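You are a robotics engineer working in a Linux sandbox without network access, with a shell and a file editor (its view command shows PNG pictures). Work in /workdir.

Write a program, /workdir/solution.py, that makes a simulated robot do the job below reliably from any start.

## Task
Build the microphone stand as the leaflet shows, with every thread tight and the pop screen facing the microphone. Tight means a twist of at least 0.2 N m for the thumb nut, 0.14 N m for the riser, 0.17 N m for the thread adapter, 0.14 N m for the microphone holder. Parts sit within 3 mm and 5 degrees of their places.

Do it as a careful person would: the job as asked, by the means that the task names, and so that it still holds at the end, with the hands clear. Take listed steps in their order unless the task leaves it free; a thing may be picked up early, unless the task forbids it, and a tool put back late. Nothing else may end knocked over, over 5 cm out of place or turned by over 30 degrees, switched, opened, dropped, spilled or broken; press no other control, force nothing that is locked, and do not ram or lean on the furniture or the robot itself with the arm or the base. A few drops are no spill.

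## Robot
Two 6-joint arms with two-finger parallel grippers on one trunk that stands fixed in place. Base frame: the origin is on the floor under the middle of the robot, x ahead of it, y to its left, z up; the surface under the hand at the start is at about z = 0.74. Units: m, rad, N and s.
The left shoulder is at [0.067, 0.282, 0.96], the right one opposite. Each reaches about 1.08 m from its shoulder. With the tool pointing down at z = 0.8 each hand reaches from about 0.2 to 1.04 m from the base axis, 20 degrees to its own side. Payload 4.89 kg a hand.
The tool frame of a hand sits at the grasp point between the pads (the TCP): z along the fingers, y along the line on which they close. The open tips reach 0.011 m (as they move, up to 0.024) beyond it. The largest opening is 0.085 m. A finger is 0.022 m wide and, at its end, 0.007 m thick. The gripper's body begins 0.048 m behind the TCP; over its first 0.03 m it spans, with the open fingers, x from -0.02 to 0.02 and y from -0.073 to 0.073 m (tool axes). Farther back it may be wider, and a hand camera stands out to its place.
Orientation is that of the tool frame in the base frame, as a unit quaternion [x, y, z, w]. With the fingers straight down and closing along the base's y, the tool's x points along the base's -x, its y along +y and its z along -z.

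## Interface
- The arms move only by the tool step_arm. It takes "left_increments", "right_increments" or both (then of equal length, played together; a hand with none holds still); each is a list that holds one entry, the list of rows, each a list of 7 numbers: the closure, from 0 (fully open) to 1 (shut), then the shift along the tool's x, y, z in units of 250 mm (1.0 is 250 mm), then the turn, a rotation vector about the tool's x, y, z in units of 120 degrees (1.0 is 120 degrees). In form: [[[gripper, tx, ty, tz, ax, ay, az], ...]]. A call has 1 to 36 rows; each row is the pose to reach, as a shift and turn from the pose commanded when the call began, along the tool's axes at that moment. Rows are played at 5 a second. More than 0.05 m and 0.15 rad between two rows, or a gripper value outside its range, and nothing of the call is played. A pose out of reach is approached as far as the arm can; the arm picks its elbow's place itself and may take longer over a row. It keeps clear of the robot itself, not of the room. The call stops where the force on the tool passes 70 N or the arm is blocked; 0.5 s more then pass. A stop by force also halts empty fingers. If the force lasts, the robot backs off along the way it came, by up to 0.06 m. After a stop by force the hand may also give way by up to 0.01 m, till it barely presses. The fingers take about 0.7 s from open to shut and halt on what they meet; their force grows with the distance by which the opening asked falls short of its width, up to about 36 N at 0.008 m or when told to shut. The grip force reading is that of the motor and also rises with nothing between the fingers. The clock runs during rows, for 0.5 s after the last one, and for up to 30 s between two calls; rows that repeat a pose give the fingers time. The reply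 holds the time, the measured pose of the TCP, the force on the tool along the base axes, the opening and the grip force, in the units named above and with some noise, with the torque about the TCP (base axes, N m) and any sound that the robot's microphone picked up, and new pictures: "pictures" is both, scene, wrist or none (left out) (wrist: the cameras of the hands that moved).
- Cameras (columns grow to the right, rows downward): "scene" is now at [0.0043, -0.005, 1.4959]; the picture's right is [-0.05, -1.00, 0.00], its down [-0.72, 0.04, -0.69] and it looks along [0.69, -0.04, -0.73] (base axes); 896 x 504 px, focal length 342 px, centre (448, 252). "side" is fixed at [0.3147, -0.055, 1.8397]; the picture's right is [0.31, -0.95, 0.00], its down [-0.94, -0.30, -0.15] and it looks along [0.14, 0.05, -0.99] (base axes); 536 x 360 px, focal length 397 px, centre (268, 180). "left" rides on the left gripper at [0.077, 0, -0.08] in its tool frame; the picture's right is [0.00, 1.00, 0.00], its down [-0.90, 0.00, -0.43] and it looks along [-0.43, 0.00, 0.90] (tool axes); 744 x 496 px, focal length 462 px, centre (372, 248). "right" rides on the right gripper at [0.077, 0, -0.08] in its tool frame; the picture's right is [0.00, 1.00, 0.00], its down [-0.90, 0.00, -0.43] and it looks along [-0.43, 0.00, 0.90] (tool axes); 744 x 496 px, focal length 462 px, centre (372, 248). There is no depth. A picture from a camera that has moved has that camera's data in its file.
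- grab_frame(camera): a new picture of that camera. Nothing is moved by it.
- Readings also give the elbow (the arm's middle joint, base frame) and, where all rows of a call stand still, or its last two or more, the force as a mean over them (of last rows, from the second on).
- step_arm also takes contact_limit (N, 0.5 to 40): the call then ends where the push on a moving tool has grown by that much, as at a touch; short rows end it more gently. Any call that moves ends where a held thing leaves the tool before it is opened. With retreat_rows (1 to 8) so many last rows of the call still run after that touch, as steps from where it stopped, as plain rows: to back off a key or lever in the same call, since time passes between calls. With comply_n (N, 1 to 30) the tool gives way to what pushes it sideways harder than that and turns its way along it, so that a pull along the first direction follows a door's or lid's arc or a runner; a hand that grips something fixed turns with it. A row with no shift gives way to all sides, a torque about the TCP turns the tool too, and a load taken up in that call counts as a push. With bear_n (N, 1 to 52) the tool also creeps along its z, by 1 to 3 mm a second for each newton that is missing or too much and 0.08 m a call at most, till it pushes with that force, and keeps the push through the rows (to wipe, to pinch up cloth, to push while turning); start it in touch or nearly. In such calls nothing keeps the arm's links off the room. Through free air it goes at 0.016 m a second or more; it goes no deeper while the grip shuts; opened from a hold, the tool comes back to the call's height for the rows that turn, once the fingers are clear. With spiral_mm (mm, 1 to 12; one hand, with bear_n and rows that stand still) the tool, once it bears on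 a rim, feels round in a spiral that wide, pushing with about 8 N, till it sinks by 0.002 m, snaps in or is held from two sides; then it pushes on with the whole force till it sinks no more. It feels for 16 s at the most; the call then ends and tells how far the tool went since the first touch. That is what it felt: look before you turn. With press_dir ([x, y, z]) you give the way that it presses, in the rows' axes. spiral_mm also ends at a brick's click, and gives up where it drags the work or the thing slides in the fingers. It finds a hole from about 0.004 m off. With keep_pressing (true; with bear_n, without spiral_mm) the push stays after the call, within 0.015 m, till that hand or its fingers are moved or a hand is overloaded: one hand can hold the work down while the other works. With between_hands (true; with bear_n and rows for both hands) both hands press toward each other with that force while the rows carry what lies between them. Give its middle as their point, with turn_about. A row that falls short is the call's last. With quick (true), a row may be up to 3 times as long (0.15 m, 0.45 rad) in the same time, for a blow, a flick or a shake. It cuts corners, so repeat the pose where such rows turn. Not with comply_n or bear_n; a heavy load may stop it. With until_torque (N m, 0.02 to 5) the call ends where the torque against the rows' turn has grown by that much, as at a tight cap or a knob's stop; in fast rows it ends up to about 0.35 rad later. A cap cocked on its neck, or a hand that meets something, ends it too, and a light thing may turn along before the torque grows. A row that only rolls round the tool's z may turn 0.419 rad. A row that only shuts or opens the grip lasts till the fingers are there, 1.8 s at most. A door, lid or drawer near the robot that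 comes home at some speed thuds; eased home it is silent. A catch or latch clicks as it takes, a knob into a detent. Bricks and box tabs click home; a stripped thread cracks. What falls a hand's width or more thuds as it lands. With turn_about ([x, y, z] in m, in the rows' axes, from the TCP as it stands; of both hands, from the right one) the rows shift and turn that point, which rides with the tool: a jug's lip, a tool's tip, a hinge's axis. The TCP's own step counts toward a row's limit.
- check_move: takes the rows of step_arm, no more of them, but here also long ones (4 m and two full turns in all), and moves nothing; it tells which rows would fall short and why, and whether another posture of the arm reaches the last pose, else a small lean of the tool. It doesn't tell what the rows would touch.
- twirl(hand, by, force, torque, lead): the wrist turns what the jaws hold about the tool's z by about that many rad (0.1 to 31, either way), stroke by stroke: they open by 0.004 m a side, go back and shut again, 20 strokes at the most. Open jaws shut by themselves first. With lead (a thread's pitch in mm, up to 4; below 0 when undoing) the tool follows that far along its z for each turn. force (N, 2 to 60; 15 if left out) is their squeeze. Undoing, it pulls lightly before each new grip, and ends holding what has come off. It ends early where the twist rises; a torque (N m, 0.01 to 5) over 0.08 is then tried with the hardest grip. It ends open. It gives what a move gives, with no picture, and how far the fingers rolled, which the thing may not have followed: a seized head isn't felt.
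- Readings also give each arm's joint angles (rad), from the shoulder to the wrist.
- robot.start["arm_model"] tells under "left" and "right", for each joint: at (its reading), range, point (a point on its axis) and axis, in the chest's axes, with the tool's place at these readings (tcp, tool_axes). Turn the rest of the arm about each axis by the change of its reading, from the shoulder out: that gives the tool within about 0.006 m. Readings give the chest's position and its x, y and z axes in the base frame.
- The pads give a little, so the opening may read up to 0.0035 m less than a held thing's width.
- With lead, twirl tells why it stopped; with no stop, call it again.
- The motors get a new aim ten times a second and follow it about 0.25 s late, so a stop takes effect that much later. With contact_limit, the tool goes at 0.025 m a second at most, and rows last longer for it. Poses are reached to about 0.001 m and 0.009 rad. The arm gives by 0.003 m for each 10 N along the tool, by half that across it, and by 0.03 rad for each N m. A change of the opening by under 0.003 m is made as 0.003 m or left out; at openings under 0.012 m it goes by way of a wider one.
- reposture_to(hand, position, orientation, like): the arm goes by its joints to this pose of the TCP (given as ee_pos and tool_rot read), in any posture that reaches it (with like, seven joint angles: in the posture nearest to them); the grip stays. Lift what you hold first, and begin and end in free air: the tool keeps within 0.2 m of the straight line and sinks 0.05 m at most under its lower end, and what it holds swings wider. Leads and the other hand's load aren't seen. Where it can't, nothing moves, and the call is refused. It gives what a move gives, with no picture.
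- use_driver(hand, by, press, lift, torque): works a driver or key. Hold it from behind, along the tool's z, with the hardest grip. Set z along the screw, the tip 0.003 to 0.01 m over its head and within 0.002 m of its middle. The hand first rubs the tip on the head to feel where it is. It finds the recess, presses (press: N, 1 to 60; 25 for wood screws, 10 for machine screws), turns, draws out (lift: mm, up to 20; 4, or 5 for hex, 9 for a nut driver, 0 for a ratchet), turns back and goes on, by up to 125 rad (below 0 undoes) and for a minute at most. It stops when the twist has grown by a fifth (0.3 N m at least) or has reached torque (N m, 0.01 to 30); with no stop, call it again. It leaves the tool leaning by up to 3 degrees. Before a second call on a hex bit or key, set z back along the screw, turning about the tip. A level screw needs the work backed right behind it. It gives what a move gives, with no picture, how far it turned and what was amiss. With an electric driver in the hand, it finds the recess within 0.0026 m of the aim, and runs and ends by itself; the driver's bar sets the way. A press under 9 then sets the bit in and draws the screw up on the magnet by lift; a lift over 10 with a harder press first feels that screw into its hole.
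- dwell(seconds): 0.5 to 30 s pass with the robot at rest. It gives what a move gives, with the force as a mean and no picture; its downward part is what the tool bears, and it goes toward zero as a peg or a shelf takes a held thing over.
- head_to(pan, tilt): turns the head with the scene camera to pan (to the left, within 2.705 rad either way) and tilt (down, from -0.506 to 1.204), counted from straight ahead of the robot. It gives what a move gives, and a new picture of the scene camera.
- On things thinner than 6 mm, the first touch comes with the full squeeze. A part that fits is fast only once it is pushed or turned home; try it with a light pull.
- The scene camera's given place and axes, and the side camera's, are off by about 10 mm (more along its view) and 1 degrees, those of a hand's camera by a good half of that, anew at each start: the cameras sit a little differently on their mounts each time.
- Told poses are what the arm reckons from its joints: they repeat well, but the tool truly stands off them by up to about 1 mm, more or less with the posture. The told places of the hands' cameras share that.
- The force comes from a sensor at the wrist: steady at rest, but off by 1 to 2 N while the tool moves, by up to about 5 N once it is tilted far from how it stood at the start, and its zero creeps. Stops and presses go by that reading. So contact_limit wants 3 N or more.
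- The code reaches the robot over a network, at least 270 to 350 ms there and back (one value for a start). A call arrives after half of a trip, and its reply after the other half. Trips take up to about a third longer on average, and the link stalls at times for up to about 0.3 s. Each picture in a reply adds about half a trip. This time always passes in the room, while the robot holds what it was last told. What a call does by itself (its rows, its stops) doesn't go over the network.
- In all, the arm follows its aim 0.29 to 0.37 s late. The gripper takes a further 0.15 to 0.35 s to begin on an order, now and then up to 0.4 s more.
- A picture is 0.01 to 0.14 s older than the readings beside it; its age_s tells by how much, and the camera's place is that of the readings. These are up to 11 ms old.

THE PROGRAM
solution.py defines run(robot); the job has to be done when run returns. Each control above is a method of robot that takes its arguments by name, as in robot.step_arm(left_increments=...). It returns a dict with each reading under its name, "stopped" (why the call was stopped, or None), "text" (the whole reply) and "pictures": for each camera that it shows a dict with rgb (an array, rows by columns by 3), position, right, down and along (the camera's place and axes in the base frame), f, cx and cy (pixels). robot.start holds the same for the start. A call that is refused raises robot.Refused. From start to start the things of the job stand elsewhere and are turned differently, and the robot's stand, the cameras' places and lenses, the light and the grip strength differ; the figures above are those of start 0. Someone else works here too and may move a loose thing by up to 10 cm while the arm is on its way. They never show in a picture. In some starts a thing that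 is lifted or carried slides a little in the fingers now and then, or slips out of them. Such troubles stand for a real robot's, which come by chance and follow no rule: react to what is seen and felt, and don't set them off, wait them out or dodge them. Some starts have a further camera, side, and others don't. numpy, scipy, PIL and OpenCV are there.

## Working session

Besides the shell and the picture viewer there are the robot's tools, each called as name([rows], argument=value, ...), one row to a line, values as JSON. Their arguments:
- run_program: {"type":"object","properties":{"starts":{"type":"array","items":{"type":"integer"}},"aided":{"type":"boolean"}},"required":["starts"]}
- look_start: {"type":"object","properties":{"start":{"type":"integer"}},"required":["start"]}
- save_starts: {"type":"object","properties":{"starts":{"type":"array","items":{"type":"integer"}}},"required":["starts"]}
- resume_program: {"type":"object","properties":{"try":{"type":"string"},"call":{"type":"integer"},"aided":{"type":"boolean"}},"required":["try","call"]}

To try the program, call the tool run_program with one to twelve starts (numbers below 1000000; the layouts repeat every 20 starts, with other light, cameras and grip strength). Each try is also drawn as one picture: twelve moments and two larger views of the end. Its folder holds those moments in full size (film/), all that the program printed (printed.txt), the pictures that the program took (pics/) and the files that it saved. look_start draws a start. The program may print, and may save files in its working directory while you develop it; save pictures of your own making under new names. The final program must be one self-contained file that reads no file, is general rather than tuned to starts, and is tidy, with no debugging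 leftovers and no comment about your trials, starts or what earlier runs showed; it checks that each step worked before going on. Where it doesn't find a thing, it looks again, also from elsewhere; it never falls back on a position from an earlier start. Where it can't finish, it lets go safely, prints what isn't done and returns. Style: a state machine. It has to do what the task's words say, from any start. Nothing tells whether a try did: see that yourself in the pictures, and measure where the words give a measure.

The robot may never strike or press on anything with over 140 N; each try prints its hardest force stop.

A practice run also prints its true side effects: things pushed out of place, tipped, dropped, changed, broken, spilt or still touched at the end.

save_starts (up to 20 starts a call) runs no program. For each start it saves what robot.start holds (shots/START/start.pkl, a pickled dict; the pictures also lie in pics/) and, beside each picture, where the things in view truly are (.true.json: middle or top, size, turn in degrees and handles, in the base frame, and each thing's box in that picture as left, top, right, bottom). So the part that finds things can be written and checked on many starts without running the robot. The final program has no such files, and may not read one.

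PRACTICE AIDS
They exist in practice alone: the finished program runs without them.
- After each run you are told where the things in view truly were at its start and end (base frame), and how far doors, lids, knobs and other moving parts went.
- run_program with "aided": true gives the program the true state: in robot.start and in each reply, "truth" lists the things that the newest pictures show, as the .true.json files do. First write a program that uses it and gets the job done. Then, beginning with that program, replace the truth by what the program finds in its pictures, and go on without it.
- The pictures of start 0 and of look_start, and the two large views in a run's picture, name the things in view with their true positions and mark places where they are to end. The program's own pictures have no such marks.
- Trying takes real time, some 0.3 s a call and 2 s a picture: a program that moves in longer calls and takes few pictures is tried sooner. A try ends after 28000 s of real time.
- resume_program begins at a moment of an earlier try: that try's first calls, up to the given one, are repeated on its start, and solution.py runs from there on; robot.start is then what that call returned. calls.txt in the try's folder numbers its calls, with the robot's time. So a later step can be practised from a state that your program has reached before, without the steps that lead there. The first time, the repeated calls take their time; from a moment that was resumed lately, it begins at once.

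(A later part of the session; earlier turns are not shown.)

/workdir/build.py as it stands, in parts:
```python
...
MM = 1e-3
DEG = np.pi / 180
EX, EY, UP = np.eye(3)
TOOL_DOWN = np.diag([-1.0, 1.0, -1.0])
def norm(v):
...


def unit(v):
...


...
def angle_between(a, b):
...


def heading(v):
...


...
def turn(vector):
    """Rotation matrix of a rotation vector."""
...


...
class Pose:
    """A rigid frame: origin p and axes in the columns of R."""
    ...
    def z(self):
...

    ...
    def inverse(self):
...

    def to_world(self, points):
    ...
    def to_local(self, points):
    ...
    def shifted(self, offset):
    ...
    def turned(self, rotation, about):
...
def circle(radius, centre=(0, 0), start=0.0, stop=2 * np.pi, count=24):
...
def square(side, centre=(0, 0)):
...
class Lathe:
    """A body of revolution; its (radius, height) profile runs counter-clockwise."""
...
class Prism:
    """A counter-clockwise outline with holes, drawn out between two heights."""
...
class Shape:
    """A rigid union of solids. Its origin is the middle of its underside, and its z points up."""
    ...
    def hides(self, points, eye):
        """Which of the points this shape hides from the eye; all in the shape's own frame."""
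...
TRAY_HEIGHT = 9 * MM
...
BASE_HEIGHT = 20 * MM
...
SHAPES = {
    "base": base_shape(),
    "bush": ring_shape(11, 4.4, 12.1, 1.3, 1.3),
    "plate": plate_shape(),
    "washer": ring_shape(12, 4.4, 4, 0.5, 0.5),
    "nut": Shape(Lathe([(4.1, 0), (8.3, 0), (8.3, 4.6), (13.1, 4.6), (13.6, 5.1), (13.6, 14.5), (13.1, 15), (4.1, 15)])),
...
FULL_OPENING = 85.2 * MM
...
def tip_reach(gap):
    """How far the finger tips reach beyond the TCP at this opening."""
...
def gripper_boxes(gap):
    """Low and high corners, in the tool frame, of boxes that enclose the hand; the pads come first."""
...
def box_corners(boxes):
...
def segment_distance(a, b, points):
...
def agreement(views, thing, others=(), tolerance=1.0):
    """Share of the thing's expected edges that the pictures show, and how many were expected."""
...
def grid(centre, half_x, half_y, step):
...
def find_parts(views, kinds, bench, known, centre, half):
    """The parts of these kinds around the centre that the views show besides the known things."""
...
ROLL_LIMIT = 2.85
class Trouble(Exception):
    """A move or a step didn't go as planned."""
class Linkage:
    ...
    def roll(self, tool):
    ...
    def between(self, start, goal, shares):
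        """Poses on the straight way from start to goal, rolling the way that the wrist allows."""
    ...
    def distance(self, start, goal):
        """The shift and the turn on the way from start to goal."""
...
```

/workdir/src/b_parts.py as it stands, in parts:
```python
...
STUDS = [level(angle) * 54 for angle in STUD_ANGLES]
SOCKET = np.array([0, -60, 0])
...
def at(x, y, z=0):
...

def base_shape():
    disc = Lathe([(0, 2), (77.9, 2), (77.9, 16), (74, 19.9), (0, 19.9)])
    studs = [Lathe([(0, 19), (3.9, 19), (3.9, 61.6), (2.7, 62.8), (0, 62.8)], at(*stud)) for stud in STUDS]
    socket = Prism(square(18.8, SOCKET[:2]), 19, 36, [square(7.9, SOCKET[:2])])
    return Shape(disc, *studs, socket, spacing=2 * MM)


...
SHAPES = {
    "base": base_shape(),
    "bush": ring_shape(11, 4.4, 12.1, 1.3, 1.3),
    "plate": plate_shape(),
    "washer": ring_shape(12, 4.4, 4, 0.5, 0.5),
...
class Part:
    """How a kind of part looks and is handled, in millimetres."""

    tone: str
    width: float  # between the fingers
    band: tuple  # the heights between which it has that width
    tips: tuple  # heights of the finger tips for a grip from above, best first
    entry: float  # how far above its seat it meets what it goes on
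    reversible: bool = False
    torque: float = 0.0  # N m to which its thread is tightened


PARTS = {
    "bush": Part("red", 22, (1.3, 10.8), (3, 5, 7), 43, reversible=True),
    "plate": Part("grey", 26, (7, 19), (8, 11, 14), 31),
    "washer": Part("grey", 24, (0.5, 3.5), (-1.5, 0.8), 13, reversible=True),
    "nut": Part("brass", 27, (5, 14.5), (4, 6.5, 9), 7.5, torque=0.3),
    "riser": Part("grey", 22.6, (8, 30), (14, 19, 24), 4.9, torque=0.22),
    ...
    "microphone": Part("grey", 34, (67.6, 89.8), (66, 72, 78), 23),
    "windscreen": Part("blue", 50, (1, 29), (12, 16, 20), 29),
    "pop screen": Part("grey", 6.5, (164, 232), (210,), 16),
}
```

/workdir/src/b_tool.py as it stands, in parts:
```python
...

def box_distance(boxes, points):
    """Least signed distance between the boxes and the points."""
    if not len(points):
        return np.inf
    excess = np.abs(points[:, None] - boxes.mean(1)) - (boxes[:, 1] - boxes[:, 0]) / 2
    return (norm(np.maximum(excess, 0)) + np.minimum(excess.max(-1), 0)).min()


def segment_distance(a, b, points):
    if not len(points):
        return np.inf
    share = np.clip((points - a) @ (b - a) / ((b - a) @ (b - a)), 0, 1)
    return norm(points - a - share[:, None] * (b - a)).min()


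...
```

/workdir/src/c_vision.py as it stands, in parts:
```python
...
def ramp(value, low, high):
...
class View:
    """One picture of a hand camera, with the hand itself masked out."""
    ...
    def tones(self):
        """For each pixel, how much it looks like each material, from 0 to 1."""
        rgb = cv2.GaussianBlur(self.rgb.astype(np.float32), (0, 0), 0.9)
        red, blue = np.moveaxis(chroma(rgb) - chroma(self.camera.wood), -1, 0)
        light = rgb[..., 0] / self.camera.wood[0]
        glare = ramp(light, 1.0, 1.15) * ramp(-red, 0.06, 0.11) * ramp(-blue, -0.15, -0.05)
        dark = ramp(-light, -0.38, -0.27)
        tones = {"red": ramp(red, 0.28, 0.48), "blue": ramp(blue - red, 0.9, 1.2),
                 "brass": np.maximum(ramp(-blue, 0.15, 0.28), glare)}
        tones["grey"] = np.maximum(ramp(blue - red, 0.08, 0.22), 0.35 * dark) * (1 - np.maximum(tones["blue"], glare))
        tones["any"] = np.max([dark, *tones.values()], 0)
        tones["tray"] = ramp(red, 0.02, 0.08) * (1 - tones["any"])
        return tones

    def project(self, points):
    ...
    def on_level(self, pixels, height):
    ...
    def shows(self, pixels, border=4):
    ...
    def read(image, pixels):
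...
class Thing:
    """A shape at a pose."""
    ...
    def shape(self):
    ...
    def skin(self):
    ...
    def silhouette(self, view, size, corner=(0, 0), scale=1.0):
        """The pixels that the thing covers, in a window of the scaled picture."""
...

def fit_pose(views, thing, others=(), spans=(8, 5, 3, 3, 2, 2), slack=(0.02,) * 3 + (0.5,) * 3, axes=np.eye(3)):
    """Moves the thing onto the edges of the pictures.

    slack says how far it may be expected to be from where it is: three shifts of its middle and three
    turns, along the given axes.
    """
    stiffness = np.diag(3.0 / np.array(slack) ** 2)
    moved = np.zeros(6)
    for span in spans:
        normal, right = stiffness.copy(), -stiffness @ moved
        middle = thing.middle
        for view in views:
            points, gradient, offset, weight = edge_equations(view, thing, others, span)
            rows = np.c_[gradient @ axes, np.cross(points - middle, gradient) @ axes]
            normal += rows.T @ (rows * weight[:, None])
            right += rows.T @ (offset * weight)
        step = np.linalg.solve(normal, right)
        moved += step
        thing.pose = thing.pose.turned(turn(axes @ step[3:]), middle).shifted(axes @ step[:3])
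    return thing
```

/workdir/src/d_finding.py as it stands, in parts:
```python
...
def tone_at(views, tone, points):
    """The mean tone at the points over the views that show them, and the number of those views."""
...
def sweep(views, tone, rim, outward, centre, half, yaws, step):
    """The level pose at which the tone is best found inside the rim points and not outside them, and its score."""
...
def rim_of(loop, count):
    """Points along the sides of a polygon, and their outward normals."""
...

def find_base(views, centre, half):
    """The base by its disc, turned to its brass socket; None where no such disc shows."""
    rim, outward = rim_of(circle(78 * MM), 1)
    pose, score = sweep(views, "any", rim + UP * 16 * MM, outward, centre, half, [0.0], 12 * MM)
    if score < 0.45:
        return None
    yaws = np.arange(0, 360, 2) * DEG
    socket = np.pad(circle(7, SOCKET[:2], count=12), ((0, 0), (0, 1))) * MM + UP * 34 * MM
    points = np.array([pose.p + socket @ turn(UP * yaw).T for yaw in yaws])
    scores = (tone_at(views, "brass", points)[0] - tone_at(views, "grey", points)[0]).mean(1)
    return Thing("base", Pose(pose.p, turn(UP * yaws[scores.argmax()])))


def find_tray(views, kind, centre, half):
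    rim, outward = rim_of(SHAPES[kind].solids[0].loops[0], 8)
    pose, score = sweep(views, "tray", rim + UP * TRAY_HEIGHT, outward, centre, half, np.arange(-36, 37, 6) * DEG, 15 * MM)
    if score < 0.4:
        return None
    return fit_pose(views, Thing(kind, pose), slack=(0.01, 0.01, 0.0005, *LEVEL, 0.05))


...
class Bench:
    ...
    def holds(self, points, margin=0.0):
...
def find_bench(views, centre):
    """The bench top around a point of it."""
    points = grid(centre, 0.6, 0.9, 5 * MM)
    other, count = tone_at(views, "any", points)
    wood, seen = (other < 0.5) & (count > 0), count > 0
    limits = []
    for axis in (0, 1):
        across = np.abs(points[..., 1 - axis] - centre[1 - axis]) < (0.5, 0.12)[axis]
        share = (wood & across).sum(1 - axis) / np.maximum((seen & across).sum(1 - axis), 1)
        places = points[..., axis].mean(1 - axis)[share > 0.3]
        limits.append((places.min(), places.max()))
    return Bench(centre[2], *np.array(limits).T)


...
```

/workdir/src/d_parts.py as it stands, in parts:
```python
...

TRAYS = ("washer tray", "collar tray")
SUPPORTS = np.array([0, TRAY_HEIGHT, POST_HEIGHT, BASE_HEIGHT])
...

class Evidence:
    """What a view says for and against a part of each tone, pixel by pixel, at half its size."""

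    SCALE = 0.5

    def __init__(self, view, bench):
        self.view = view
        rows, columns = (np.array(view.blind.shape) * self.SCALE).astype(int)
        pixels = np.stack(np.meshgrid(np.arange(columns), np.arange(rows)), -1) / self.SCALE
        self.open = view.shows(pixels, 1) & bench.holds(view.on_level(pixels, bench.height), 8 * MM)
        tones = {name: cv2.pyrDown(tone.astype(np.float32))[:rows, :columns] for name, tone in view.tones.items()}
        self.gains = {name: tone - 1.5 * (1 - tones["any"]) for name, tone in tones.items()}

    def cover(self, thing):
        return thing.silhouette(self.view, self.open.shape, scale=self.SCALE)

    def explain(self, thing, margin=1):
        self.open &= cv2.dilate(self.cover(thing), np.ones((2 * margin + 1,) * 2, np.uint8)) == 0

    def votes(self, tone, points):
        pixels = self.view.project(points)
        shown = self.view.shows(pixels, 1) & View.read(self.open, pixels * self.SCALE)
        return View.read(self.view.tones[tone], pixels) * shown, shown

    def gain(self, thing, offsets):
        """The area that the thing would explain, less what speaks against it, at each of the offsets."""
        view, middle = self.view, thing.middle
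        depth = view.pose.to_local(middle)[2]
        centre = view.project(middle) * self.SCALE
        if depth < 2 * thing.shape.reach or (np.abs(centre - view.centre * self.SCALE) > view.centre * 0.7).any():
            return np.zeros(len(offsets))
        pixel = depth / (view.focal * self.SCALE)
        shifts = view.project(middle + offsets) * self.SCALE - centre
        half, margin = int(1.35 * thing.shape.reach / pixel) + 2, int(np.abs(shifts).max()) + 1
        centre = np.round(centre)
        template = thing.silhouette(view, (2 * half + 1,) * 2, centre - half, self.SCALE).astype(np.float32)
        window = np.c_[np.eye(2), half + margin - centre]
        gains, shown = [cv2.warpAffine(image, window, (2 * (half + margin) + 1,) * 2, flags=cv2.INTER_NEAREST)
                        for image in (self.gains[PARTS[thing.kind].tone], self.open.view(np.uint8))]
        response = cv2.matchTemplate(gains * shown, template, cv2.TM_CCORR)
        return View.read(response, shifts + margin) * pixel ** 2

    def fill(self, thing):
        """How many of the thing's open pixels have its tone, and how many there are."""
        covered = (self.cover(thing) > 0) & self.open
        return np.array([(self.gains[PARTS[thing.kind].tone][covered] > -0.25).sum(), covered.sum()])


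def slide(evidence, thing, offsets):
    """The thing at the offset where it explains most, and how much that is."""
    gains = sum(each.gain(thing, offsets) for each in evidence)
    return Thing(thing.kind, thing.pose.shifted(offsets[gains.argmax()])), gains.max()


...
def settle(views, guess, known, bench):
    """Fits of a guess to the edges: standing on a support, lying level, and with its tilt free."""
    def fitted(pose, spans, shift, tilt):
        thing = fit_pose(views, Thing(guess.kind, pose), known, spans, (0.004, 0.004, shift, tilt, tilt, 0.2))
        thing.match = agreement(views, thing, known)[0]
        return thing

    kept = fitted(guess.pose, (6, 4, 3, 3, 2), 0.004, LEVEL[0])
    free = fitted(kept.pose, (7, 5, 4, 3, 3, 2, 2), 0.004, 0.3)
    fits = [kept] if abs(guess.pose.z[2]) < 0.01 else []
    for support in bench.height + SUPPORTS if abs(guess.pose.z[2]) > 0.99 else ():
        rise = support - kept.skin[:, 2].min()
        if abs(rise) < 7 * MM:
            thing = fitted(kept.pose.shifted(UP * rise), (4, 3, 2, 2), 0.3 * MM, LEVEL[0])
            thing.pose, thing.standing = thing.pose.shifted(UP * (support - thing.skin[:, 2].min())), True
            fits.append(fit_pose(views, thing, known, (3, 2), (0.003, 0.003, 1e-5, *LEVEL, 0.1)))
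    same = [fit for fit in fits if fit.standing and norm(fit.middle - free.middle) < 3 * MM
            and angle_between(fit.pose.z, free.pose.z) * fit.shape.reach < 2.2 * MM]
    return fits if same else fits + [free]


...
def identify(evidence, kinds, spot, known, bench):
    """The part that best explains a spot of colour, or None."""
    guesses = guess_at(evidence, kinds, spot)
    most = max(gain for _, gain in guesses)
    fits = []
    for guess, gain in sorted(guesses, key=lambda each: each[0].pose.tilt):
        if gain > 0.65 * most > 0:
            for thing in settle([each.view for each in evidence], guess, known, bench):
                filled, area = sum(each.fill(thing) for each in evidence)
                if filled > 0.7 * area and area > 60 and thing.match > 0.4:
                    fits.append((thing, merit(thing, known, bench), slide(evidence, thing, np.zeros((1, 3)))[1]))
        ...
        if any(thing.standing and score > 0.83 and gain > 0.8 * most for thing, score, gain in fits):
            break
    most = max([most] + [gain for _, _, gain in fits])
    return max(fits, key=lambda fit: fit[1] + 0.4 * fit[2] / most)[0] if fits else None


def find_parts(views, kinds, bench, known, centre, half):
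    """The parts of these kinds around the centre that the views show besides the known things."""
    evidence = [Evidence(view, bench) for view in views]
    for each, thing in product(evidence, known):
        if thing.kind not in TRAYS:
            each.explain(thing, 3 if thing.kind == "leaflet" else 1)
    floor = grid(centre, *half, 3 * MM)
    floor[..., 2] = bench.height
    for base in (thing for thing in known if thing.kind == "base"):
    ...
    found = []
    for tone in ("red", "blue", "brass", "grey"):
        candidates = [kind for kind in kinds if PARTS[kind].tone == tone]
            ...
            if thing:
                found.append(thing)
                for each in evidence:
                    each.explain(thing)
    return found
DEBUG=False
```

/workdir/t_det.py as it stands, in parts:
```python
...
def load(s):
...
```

View /workdir/v/a.png

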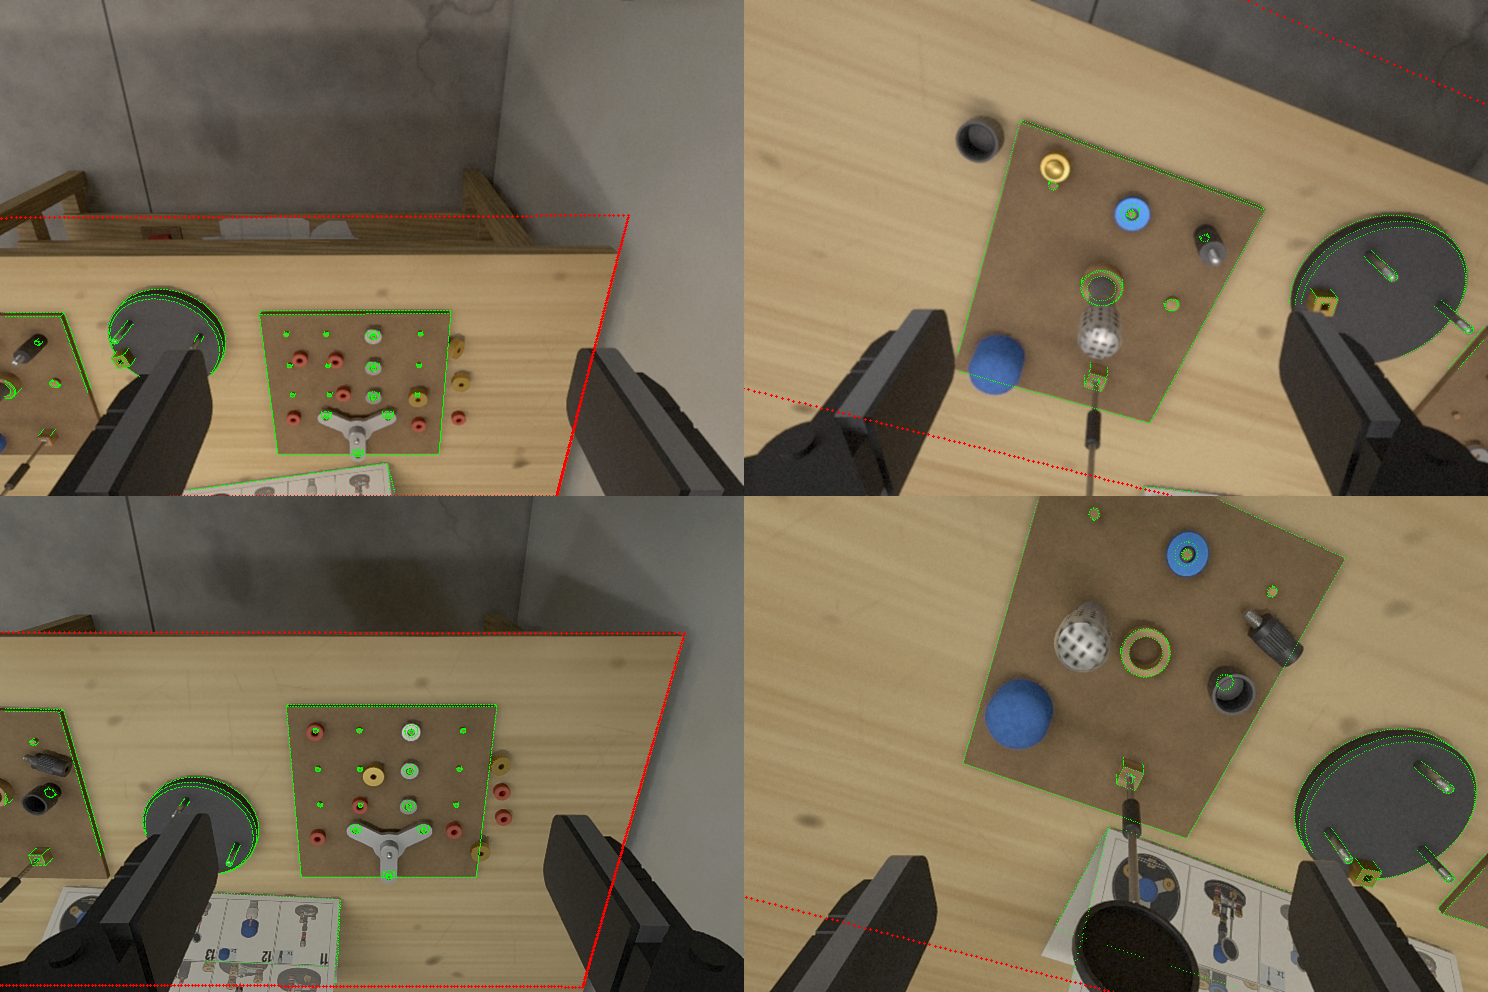

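```bash
cd /workdir && python3 - <<'E'
s=open('src/c_vision.py').read()
s=s.replace('''        tones["tray"] = ramp(red, 0.02, 0.08) * (1 - tones["any"])
''','''        tones["tray"] = ramp(red, 0.02, 0.08) * (1 - tones["any"])
        tones["bench"] = ramp(light, 0.55, 0.7) * (1 - tones["any"])
''')
s=s.replace('''def fit_pose(''','''def tone_share(view, thing, others=()):
    """Share of a part's unhidden surface that the picture shows in its tone."""
    points = thing.skin[view.shows(view.project(thing.skin))]
    for other in others:
        if other is not thing:
            points = points[~other.shape.hides(other.pose.to_local(points), other.pose.to_local(view.pose.p))]
    return (view.read(view.tones[PARTS[thing.kind].tone], view.project(points)) > 0.3).sum() / max(len(points), 1)


def fit_pose(''')
open('src/c_vision.py','w').write(s)

s=open('src/d_finding.py').read()
s=s.replace('''    other, count = tone_at(views, "any", points)
    wood, seen = (other < 0.5) & (count > 0), count > 0
''','''    tone, count = tone_at(views, "bench", points)
    wood, seen = tone > 0.45, count > 0
''')
a=s.index('def find_base('); b=s.index('def find_tray(')
s=s[:a]+'''def find_base(views, centre, half, mounted=()):
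    """The base by its disc, turned to its brass socket; None where no such disc shows."""
    rim, outward = rim_of(circle(78 * MM), 1)
    pose, score = sweep(views, "any", rim + UP * 16 * MM, outward, centre, half, [0.0], 12 * MM)
    if score < 0.45:
        return None
    socket = np.pad(circle(7, SOCKET[:2], count=12), ((0, 0), (0, 1))) + UP * 34
    marks = [socket] + [socket - socket.mean(0) + step.seat + UP * 15 for step in mounted if step.kind == "nut"]
    yaws = np.arange(0, 360, 2) * DEG
    points = np.array([pose.p + np.concatenate(marks) * MM @ turn(UP * yaw).T for yaw in yaws])
    scores = (tone_at(views, "brass", points)[0] - tone_at(views, "grey", points)[0]).mean(1)
    return Thing("base", Pose(pose.p, turn(UP * yaws[scores.argmax()])))


'''+s[b:]
open('src/d_finding.py','w').write(s)

s=open('src/b_parts.py').read()
s=s.replace('''def base_shape():
    disc = Lathe([(0, 2), (77.9, 2), (77.9, 16), (74, 19.9), (0, 19.9)])
    studs = [Lathe([(0, 19), (3.9, 19), (3.9, 61.6), (2.7, 62.8), (0, 62.8)], at(*stud)) for stud in STUDS]
    socket = Prism(square(18.8, SOCKET[:2]), 19, 36, [square(7.9, SOCKET[:2])])
    return Shape(disc, *studs, socket, spacing=2 * MM)
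''','''def socket():
    return Prism(square(18.8, SOCKET[:2]), 19, 36, [square(7.9, SOCKET[:2])])


def base_shape():
    disc = Lathe([(0, 2), (77.9, 2), (77.9, 16), (74, 19.9), (0, 19.9)])
    studs = [Lathe([(0, 19), (3.9, 19), (3.9, 61.6), (2.7, 62.8), (0, 62.8)], at(*stud)) for stud in STUDS]
    return Shape(disc, *studs, socket(), spacing=2 * MM)
''')
s=s.replace('''    "base": base_shape(),
''','''    "base": base_shape(),
    "socket": Shape(socket()),
''')
s=s.replace('''    torque: float = 0.0  # N m to which its thread is tightened
''','''    torque: float = 0.0  # N m to which its thread is tightened
    squeeze: float = 8  # how far the opening asked falls short of its width
    symmetry: int = 24  # how many of its turns about the upright are tried; all are alike
''')
s=s.replace('(8, 11, 14), 31),','(8, 11, 14), 31, symmetry=3),').replace('(12, 16, 20), 29),','(12, 16, 20), 29, squeeze=5),').replace('(210,), 16),','(210,), 16, symmetry=2),')
s+='''THREAD_LEAD = 1.25 * MM


@dataclass(frozen=True, eq=False)
class Step:
    """One part of the leaflet's steps, and where its underside ends up on the base."""

    kind: str
    seat: np.ndarray


def on_studs(kind, height):
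    return [Step(kind, stud + UP * height) for stud in STUDS]


STEPS = [*on_studs("bush", 20), Step("plate", UP * 32), *on_studs("bush", 38), *on_studs("washer", 50),
         *on_studs("nut", 54), Step("riser", UP * 52), Step("collar", UP * 90), Step("adapter", UP * 95),
         Step("holder", UP * 113), Step("microphone", UP * 127.3), Step("windscreen", UP * 197),
         Step("pop screen", SOCKET + UP * 20)]
'''
open('src/b_parts.py','w').write(s)

s=open('src/b_tool.py').read()
s=s.replace('''def box_distance(boxes, points):
    """Least signed distance between the boxes and the points."""
    if not len(points):
        return np.inf
    excess = np.abs(points[:, None] - boxes.mean(1)) - (boxes[:, 1] - boxes[:, 0]) / 2
    return (norm(np.maximum(excess, 0)) + np.minimum(excess.max(-1), 0)).min()
''','''def box_distances(boxes, points):
    """For each box, the signed distance to the nearest of the points."""
    excess = np.abs(points[:, None] - boxes.mean(1)) - (boxes[:, 1] - boxes[:, 0]) / 2
    return (norm(np.maximum(excess, 0)) + np.minimum(excess.max(-1), 0)).min(0, initial=np.inf)
''').replace('''    if not len(points):
        return np.inf
    share =''','''    share =''').replace("(b - a)).min()\n","(b - a)).min(initial=np.inf)\n")
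open('src/b_tool.py','w').write(s)

s=open('src/d_parts.py').read()
a=s.index('class Evidence'); b=s.index('def slide(')
s=s[:a]+'''class Evidence:
    """What a view says for and against a part of each tone, pixel by pixel, at half its size."""

    SCALE = 0.5

    def __init__(self, view, bench, known):
        self.view = view
        self.size = rows, columns = tuple(int(length * self.SCALE) for length in view.blind.shape)
        pixels = np.stack(np.meshgrid(np.arange(columns), np.arange(rows)), -1) / self.SCALE
        shown = view.shows(pixels, 1) & bench.holds(view.on_level(pixels, bench.height), 8 * MM)
        tones = {name: cv2.pyrDown(view.tones[name].astype(np.float32))[:rows, :columns] for name in TONES + ("any",)}
        self.gains = {name: (tones[name] - 1.5 * (1 - tones["any"])) * shown for name in TONES}
        self.open = {name: shown.copy() for name in TONES}
        for thing in known:
            if thing.kind == "base":
                self.explain(thing, ("grey",))
                self.explain(Thing("socket", thing.pose), ("brass",))
            elif thing.kind == "leaflet":
                self.explain(thing, TONES, 3)
            elif thing.kind in PARTS:
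                self.explain(thing, (PARTS[thing.kind].tone,))

    def cover(self, thing):
        return thing.silhouette(self.view, self.size, scale=self.SCALE)

    def explain(self, thing, tones, margin=1):
        """Takes away what a thing of these tones accounts for or hides."""
        covered = cv2.dilate(self.cover(thing), np.ones((2 * margin + 1,) * 2, np.uint8)) > 0
        for name in TONES:
            self.open[name] &= ~covered if name in tones else ~covered | (self.gains[name] > 0.6)
            self.gains[name] *= self.open[name]

    def votes(self, tone, points):
        pixels = self.view.project(points)
        shown = self.view.shows(pixels, 1) & View.read(self.open[tone], pixels * self.SCALE)
        return View.read(self.view.tones[tone], pixels) * shown, shown

    def gain(self, thing, offsets):
        """The area that the thing would explain, less what speaks against it, at each of the offsets."""
        view, middle = self.view, thing.middle
        depth = view.pose.to_local(middle)[2]
        centre = view.project(middle) * self.SCALE
        if depth < 2 * thing.shape.reach or (np.abs(centre - view.centre * self.SCALE) > view.centre * 0.7).any():
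            return np.zeros(len(offsets))
        pixel = depth / (view.focal * self.SCALE)
        shifts = view.project(middle + offsets) * self.SCALE - centre
        half, margin = int(1.35 * thing.shape.reach / pixel) + 2, int(np.abs(shifts).max()) + 1
        centre = np.round(centre)
        template = thing.silhouette(view, (2 * half + 1,) * 2, centre - half, self.SCALE).astype(np.float32)
        window = cv2.warpAffine(self.gains[PARTS[thing.kind].tone], np.c_[np.eye(2), half + margin - centre],
                                (2 * (half + margin) + 1,) * 2, flags=cv2.INTER_NEAREST)
        return View.read(cv2.matchTemplate(window, template, cv2.TM_CCORR), shifts + margin) * pixel ** 2

    def fill(self, thing):
        """How many of the thing's open pixels may be a part's, and how many there are."""
        tone = PARTS[thing.kind].tone
        covered = (self.cover(thing) > 0) & self.open[tone]
        return np.array([(self.gains[tone][covered] > -0.25).sum(), covered.sum()])

    def stray(self, point, radius):
        """The area of the patches around a point that have a part's tone but no known part."""
        pixel = norm(point - self.view.pose.p) / (self.view.focal * self.SCALE)
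        brush = cv2.getStructuringElement(cv2.MORPH_ELLIPSE, (int(7 * MM / pixel) | 1,) * 2)
        patches = sum(cv2.morphologyEx(np.uint8(self.gains[name] > 0.7), cv2.MORPH_OPEN, brush) for name in TONES)
        places = self.view.on_level(np.argwhere(patches)[:, ::-1] / self.SCALE, point[2])
        return (norm(places - point) < radius).sum() * pixel ** 2


'''+s[b:]
s=s.replace('TRAYS = (','TONES = ("red", "blue", "brass", "grey")\nTRAYS = (')
s=s.replace('''    same = [fit for fit in fits if fit.standing and norm(fit.middle - free.middle) < 3 * MM
            and angle_between(fit.pose.z, free.pose.z) * fit.shape.reach < 2.2 * MM]
    return fits if same else fits + [free]
''','''    return fits + [free]


def stands_like(thing, other):
    """Whether a freely tilted fit can't be told from a standing one."""
    return (other.standing and not thing.standing and thing.kind == other.kind
            and norm(thing.middle - other.middle) < 3 * MM
            and angle_between(thing.pose.z, other.pose.z) * thing.shape.reach < 2.2 * MM)
''')
s=s.replace('''    most = max([most] + [gain for _, _, gain in fits])
''','''    fits = [fit for fit in fits if not any(stands_like(fit[0], other) for other, _, _ in fits)]
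    most = max([most] + [gain for _, _, gain in fits])
''')
s=s.replace('''    evidence = [Evidence(view, bench) for view in views]
    for each, thing in product(evidence, known):
        if thing.kind not in TRAYS:
            each.explain(thing, 3 if thing.kind == "leaflet" else 1)
''','''    evidence = [Evidence(view, bench, known) for view in views]
''').replace('for tone in ("red", "blue", "brass", "grey"):','for tone in TONES:').replace("each.explain(thing)\n","each.explain(thing, (tone,))\n")
s=s.replace('''                found.append(thing)
''','''                if PARTS[thing.kind].reversible and thing.pose.z[2] < 0:
                    thing.pose = thing.pose.turned(turn(thing.pose.R[:, 0] * np.pi), thing.middle)
                found.append(thing)
''')
open('src/d_parts.py','w').write(s)
E
./both.sh t_cal.py > c.txt; grep -c "True.*True" c.txt; grep -o "\] \[ *0.*\]" c.txt | tr '\n' ' '; (timeout 550 ./both.sh t_det.py > det.txt &) ; sleep 1; echo started
```

```text
20
] [ 0.4  -0.62  1.04  0.57] ] [ 0.45 -0.62  1.05  0.57] ] [ 0.4  -0.62  1.04  0.57] ] [ 0.34 -0.52  1.06  0.67] ] [ 0.5  -0.62  1.06  0.57] ] [ 0.45 -0.57  1.07  0.62] ] [ 0.5  -0.62  1.04  0.57] ] [ 0.3  -0.62  1.06  0.57] ] [ 0.35 -0.57  1.05  0.62] ] [ 0.6  -0.62  1.07  0.57] ] [ 0.4  -0.62  1.06  0.57] ] [ 0.45 -0.62  1.05  0.57] ] [ 0.35 -0.62  1.05  0.57] ] [ 0.45 -0.57  1.05  0.62] ] [ 0.31 -0.62  1.08  0.57] ] [ 0.35 -0.52  1.04  0.67] ] [ 0.4  -0.52  1.06  0.67] ] [ 0.3  -0.62  1.03  0.57] ] [ 0.35 -0.62  1.05  0.57] ] [ 0.35 -0.62  1.05  0.57] started
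```

```bash
cd /workdir && mkdir -p new && cat > new/f_plans.py <<'E'


# ------------------------------------------------------------------------------------------------
# The scene, and the planning of grips and ways in it
# ------------------------------------------------------------------------------------------------

POP_IN_TRAY = Pose([0.085, 0.03, TRAY_HEIGHT], turn(-UP * np.pi / 2))


@dataclass
class Scene:
    """What is known to be on the bench."""

    bench: Bench
    base: Thing
    fixtures: dict
    loose: list = field(default_factory=list)
    done: int = 0  # how many of the steps are done

    def seated(self, step):
        return Thing(step.kind, self.base.pose @ Pose(step.seat * MM))

    @property
    def stand(self):
        return [self.base] + [self.seated(step) for step in STEPS[:self.done]]

    @property
    def things(self):
        return self.stand + list(self.fixtures.values()) + self.loose

    @property
    def needed(self):
        return Counter(step.kind for step in STEPS[self.done:])

    @property
    def missing(self):
        return self.needed - Counter(thing.kind for thing in self.loose)

    def floor(self, points):
        """The height of the bench, a tray or the base under each point."""
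        height = BASE_HEIGHT * (norm(points[..., :2] - self.base.pose.p[:2]) < 76 * MM)
        for tray in (self.fixtures[kind] for kind in TRAYS):
            local = np.abs(tray.pose.to_local(points)[..., :2])
            height = np.maximum(height, TRAY_HEIGHT * (local < tray.shape.solids[0].loops[0].max(0)).all(-1))
        return self.bench.height + height

    def take_in(self, views, centre):
        """Brings the scene up to date with views of the region around the centre."""
        for kind in TRAYS:
            tray = self.fixtures[kind]
            if norm(tray.pose.p - centre) < 0.12:
                self.fixtures[kind] = find_tray(views, kind, tray.pose.p, (0.12, 0.12)) or tray
        unseen, confirmed, things = [], [], self.things
        for thing in self.loose:
            match, expected = agreement(views, thing, things)
            if expected < 25:
                unseen.append(thing)
            elif match > 0.75 * thing.match:
                confirmed.append(thing)
        self.loose = confirmed + unseen
        if self.missing["pop screen"]:
            pop = Thing("pop screen", self.fixtures["collar tray"].pose @ POP_IN_TRAY, standing=True)
            fit_pose(views, pop, spans=(10, 6, 4, 3, 3, 2), slack=(0.002, 0.002, 0.0003, 0.01, 0.01, 0.05))
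            pop.match, expected = agreement(views, pop)
            if pop.match > 0.35 and expected > 60:
                confirmed.append(pop)
                self.loose.append(pop)
        kinds = [kind for kind in self.needed if kind != "pop screen" or self.missing[kind]]
        found = find_parts(views, kinds, self.bench, self.things, centre, (0.25, 0.25))
        ranked = sorted(confirmed + found, key=lambda thing: -thing.match) + unseen
        self.loose = [thing for kind, count in self.needed.items()
                      for thing in [each for each in ranked if each.kind == kind][:count]]


class Space:
    """The room that the scene, the wall beside the bench and the other arm leave to an arm."""

    PLENTY = 12 * MM
    MARGINS = np.array([1.5] * 4 + [2.5] * 4 + [4, 4, 6, 6]) * MM  # for each of the hand's boxes
    LINK_MARGIN = 12 * MM

    def __init__(self, scene, arm, other_arm, without=()):
        self.scene, self.linkage = scene, arm.linkage
        points = np.concatenate([thing.skin for thing in scene.things if thing not in without])
        flush = [scene.floor(points + way * 4 * MM) > points[:, 2] - MM for way in (EX, -EX, EY, -EY)]
        self.things = points[~np.all(flush, 0)]
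        self.points = np.concatenate([self.things, other_arm])
        self.high = self.points[self.points[:, 2] > scene.bench.height + 0.04]
        self.movable = [thing for thing in scene.loose if thing not in without and thing.kind != "pop screen"]
        self.wall = scene.bench.high[1] - 8 * MM

    def room(self, tool, gap, load=None):
        """By how much the arm clears everything beyond its margins, at most PLENTY; negative where it doesn't."""
        links = self.linkage.links(tool)
        if links is None:
            return -np.inf
        boxes, margins = gripper_boxes(gap), self.MARGINS
        if load is not None:
            boxes, margins = np.concatenate([boxes, [[load.skin.min(0), load.skin.max(0)]]]), np.r_[margins, 0]
        corners = tool.to_world(box_corners(boxes))
        above = (corners[..., 2] - self.scene.floor(corners)).min(1)
        ends = np.array([[min(a[2], b[2]) - radius, max(a[1], b[1]) + radius] for a, b, radius in links])
        if ((above < margins - MM).any() or ends[:, 0].min() < self.scene.bench.height + 0.035
                or max(corners[..., 1].max(), ends[:, 1].max()) > self.wall):
            return -np.inf
        local = tool.to_local(self.points)
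        near = ((local > boxes.min((0, 1)) - 2 * self.PLENTY) & (local < boxes.max((0, 1)) + 2 * self.PLENTY)).all(1)
        hand = (box_distances(boxes, local[near]) - margins).min()
        high = self.high[self.high[:, 2] > ends[:, 0].min() - self.LINK_MARGIN - self.PLENTY]
        arm = min(segment_distance(a, b, high) - radius for a, b, radius in links) - self.LINK_MARGIN
        return min(hand, arm, self.PLENTY)

    def least_room(self, poses, gap, load=None):
        least = self.PLENTY
        for pose in poses:
            least = min(least, self.room(pose, gap, load))
            if least < -MM:
                break
        return least

    def shaft(self, tool, gap):
        """The room for going straight up from a pose that the wrist must be able to roll to."""
        if abs(self.linkage.roll(tool)) > ROLL_LIMIT:
            return -np.inf
        return self.least_room((tool.shifted(UP * rise * MM) for rise in (0, 8, 20, 40, 70, 110, 160)), gap)

    def route(self, start, goal, gap, load=None):
        """Waypoints up, across and down, as low as is safe even if a loose part nearby has been moved."""
        line = np.linspace(start.p, goal.p, 12)[:, :2]
        tops = [thing.skin[:, 2].max() for thing in self.movable if norm(line - thing.middle[:2]).min() < 0.2]
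        body = np.concatenate([box_corners(gripper_boxes(gap)).reshape(-1, 3)] + ([load.skin] if load else []))
        hang = max(-(body @ pose.R[2]).min() for pose in (start, goal))
        best, best_room = None, 0.0
        for height in np.arange(max(tops + [self.scene.bench.height + 0.04]) + 0.015 + hang, 1.3, 0.025):
            up, over = [Pose([*pose.p[:2], max(height, pose.p[2])], pose.R) for pose in (start, goal)]
            shift, rotation = self.linkage.distance(up, over)
            shares = np.linspace(0, 1, 3 + int(shift / 0.02 + rotation / 0.15))
            room = self.least_room(self.linkage.between(up, over, shares), gap, load)
            if room > best_room + MM:
                best, best_room = [up, over, goal], room
            if best_room > self.PLENTY - 2 * MM:
                break
        if best is None:
            raise Trouble("there is no clear way for the arm")
        return best


@dataclass
class Grip:
    """A way to take a part, and where to set it down if it isn't mounted from this grip."""

    thing: Thing
    hold: Pose  # the part in the tool frame
    opening: float
    cost: float
    place: Pose = None

    @property
    def tool(self):
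        return self.thing.pose @ self.hold.inverse()

    @property
    def standoff(self):
        """How far back along the fingers their tips are well clear of the part."""
        return tip_reach(self.opening) - self.hold.to_world(self.thing.shape.skin)[:, 2].min() + 0.02


def crowding(room):
    """The cost of working with this little room."""
    return np.inf if room < -0.7 * MM else 1.5 * (1 - min(room, 5 * MM) / (5 * MM)) ** 2


def hold_of(part, azimuth, lean, height, depth):
    """A part in the tool frame, the finger tips reaching depth beyond the point of its axis at this height."""
    axes = turn(UP * azimuth) @ TOOL_DOWN @ turn(EY * lean)
    return Pose(UP * height * MM + axes[:, 2] * (depth * MM - tip_reach(part.width * MM)), axes).inverse()


def holds_from_above(kind):
    part = PARTS[kind]
    azimuths = (0, np.pi) if kind == "pop screen" else np.arange(0, 360, 10) * DEG
    return [(hold_of(part, azimuth, 0, tip, 0), 0.4 * rank)
            for rank, tip in enumerate(part.tips) for azimuth in azimuths]


def leaning_holds(thing):
    """Holds across a part's axis at all leans, with the fingers closing about level; long contact costs least."""
    part = PARTS[thing.kind]
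    low, high = part.band
    line = np.outer(np.arange(low, high, 0.5) * MM, UP)
    across = heading(np.cross(thing.pose.R[2], UP)) - np.pi / 2
    azimuths = np.arange(0, 360, 20) if thing.pose.tilt < 20 * DEG else np.add.outer((0, 180), (0, -12, 12)).ravel()
    found = []
    for lean, height, depth in product(np.r_[-170:181:10], np.linspace(low, high, 5)[1:], (11, 8, 5.5, 3.5)):
        x, _, z = (hold_of(part, 0, lean * DEG, height, depth).to_world(line) / MM).T
        back = tip_reach(part.width * MM) / MM - z
        contact = 0.5 * ((np.abs(x) < 10) & (back > 0.8) & (back < 36) & (back > np.abs(x) - 7.5)).sum()
        if contact >= min(4.5, 0.8 * (high - low)):
            found += [(hold_of(part, across + azimuth * DEG, lean * DEG, height, depth), 1.2 - 0.08 * min(contact, 15))
                      for azimuth in azimuths]
    return found


def lean_of(pose):
    return angle_between(pose.z, -UP)


def pick_room(space, grip):
    tool, width = grip.tool, PARTS[grip.thing.kind].width * MM
    if box_distances(gripper_boxes(grip.opening), grip.hold.to_world(grip.thing.shape.skin)).min() < MM:
        return -np.inf
    room = space.shaft(tool, width)
    if room > -MM:
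        approach = [tool.shifted(-tool.z * back) for back in np.linspace(0, grip.standoff, 5)]
        room = min(room, space.least_room(approach, grip.opening), space.shaft(approach[-1], grip.opening))
    return room


def cheapest_grip(space, thing, holds, finish):
    """The best of these holds that is clear at the part and for which finish finds a cost and a place."""
    width = PARTS[thing.kind].width * MM
    plays = ((9, 0), (6, 0.5)) if thing.standing and thing.kind != "pop screen" else ((14, 0), (9, 0.4))
    grips = [Grip(thing, hold, width + play * MM, cost + extra) for hold, cost in holds for play, extra in plays]
    grips = [grip for grip in grips if lean_of(grip.tool) < 62 * DEG]
    for grip in grips:
        grip.cost += 0.5 * lean_of(grip.tool) ** 2 + 0.03 * abs(space.linkage.roll(grip.tool)) + 2 * abs(grip.tool.R[2, 1])
    best = None
    for grip in sorted(grips, key=lambda each: each.cost):
        if best and grip.cost > best.cost - 0.05:
            break
        grip.cost += crowding(pick_room(space, grip))
        if grip.cost < (best.cost if best else np.inf):
            extra, grip.place = finish(grip.hold)
            grip.cost += extra
            best = grip if grip.cost < (best.cost if best else np.inf) else best
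    return best


def plan_mount(space, step, hold, roll=0.0):
    """The cost and the pose at which a part so held is best put on its seat."""
    part, seat = PARTS[step.kind], space.scene.seated(step).pose
    gap, outward = (part.width + 9) * MM, unit(seat.p - space.scene.base.pose.p) * [1, 1, 0]
    goals = [seat @ Pose(R=turn(UP * 2 * np.pi * k / part.symmetry)) for k in range(part.symmetry)]
    tools = [goal @ hold.inverse() for goal in goals]
    if part.torque and space.least_room(tools, gap) < -0.7 * MM:
        return np.inf, None
    rolls = np.array([space.linkage.roll(tool) for tool in tools])
    costs = 0.05 * np.abs(rolls - roll) + [0.3 * (norm(outward) - tool.R[:, 0] @ outward) for tool in tools]
    costs[(rolls > ROLL_LIMIT - FIRST_TURN) & bool(part.torque)] = np.inf
    best = np.inf, None
    for k in np.argsort(costs):
        if costs[k] < best[0]:
            best = min(best, (costs[k] + 0.3 * crowding(space.shaft(tools[k], gap)), goals[k]), key=lambda each: each[0])
    return best


def free_spots(space, thing):
    """Level places, well away from everything, where a part may be set down; the nearest come first."""
    scene = space.scene
    spots = grid(thing.middle, 0.45, 0.45, 0.02).reshape(-1, 3)
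    spots = spots[scene.bench.holds(spots, 0.06) & (norm((spots - scene.base.pose.p)[:, :2]) > 0.15)]
    spots[:, 2] = scene.floor(spots)
    clearance = KDTree(space.things[:, :2]).query(spots[:, :2])[0] - thing.shape.reach
    found = []
    for k in np.argsort(norm(spots - thing.middle) - 2 * np.minimum(clearance, 0.06)):
        if len(found) < 10 and clearance[k] > 0.025 and all(norm(spots[k] - spot) > 0.05 for spot in found):
            if space.shaft(Pose(spots[k] + UP * 0.03, TOOL_DOWN), 0.04) > 5 * MM:
                found.append(spots[k])
    return found


def plan_place(space, kind, hold, spots):
    """The cost and the pose at which a part so held is best set down: upright, or else on its side."""
    gap, closing = min(PARTS[kind].width * MM + 14 * MM, FULL_OPENING), hold.R[1]
    for rotation, cost in ((np.eye(3), 0), (turn(closing * np.pi / 2), 4), (turn(-closing * np.pi / 2), 4)):
        resting = Pose(-UP * (SHAPES[kind].skin @ rotation[2]).min(), rotation)
        tool = resting @ hold.inverse()
        corners = [tool.to_world(box_corners(gripper_boxes(each)))[..., 2].min(1) for each in (gap, gap - 14 * MM)]
        if lean_of(tool) > 62 * DEG or (np.min(corners, 0) < space.MARGINS - MM).any():
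            continue
        for spot in spots:
            goals = [Pose(spot, turn(UP * yaw)) @ resting for yaw in np.arange(0, 360, 15) * DEG]
            for goal in sorted(goals, key=lambda goal: abs(space.linkage.roll(goal @ hold.inverse()))):
                tool = goal @ hold.inverse()
                if space.shaft(tool, gap) > 4 * MM and space.shaft(tool.shifted(-tool.z * 0.05), gap) > 4 * MM:
                    return cost + 0.5 * lean_of(tool) ** 2, goal
    return np.inf, None


def plan_direct(space, thing, step):
    """A grip from which the part can be mounted at once, or None."""
    part = PARTS[thing.kind]
    if not thing.standing and (part.torque or thing.pose.tilt > 15 * DEG):
        return None
    return cheapest_grip(space, thing, holds_from_above(thing.kind),
                         lambda hold: (plan_mount(space, step, hold)[0], None))


def plan_shift(space, thing):
    """A grip with which the part can be set down at a free place, or None."""
    spots = free_spots(space, thing)
    holds = holds_from_above(thing.kind) + (leaning_holds(thing) if thing.shape.round else [])
    return cheapest_grip(space, thing, holds, lambda hold: plan_place(space, thing.kind, hold, spots))
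E
sleep 330; cut -c1-50 det.txt; grep -o "[a-z]*:[0-9][^ ]*" det.txt | sort | tr '\n' ' '
```

```text
(no output)
```

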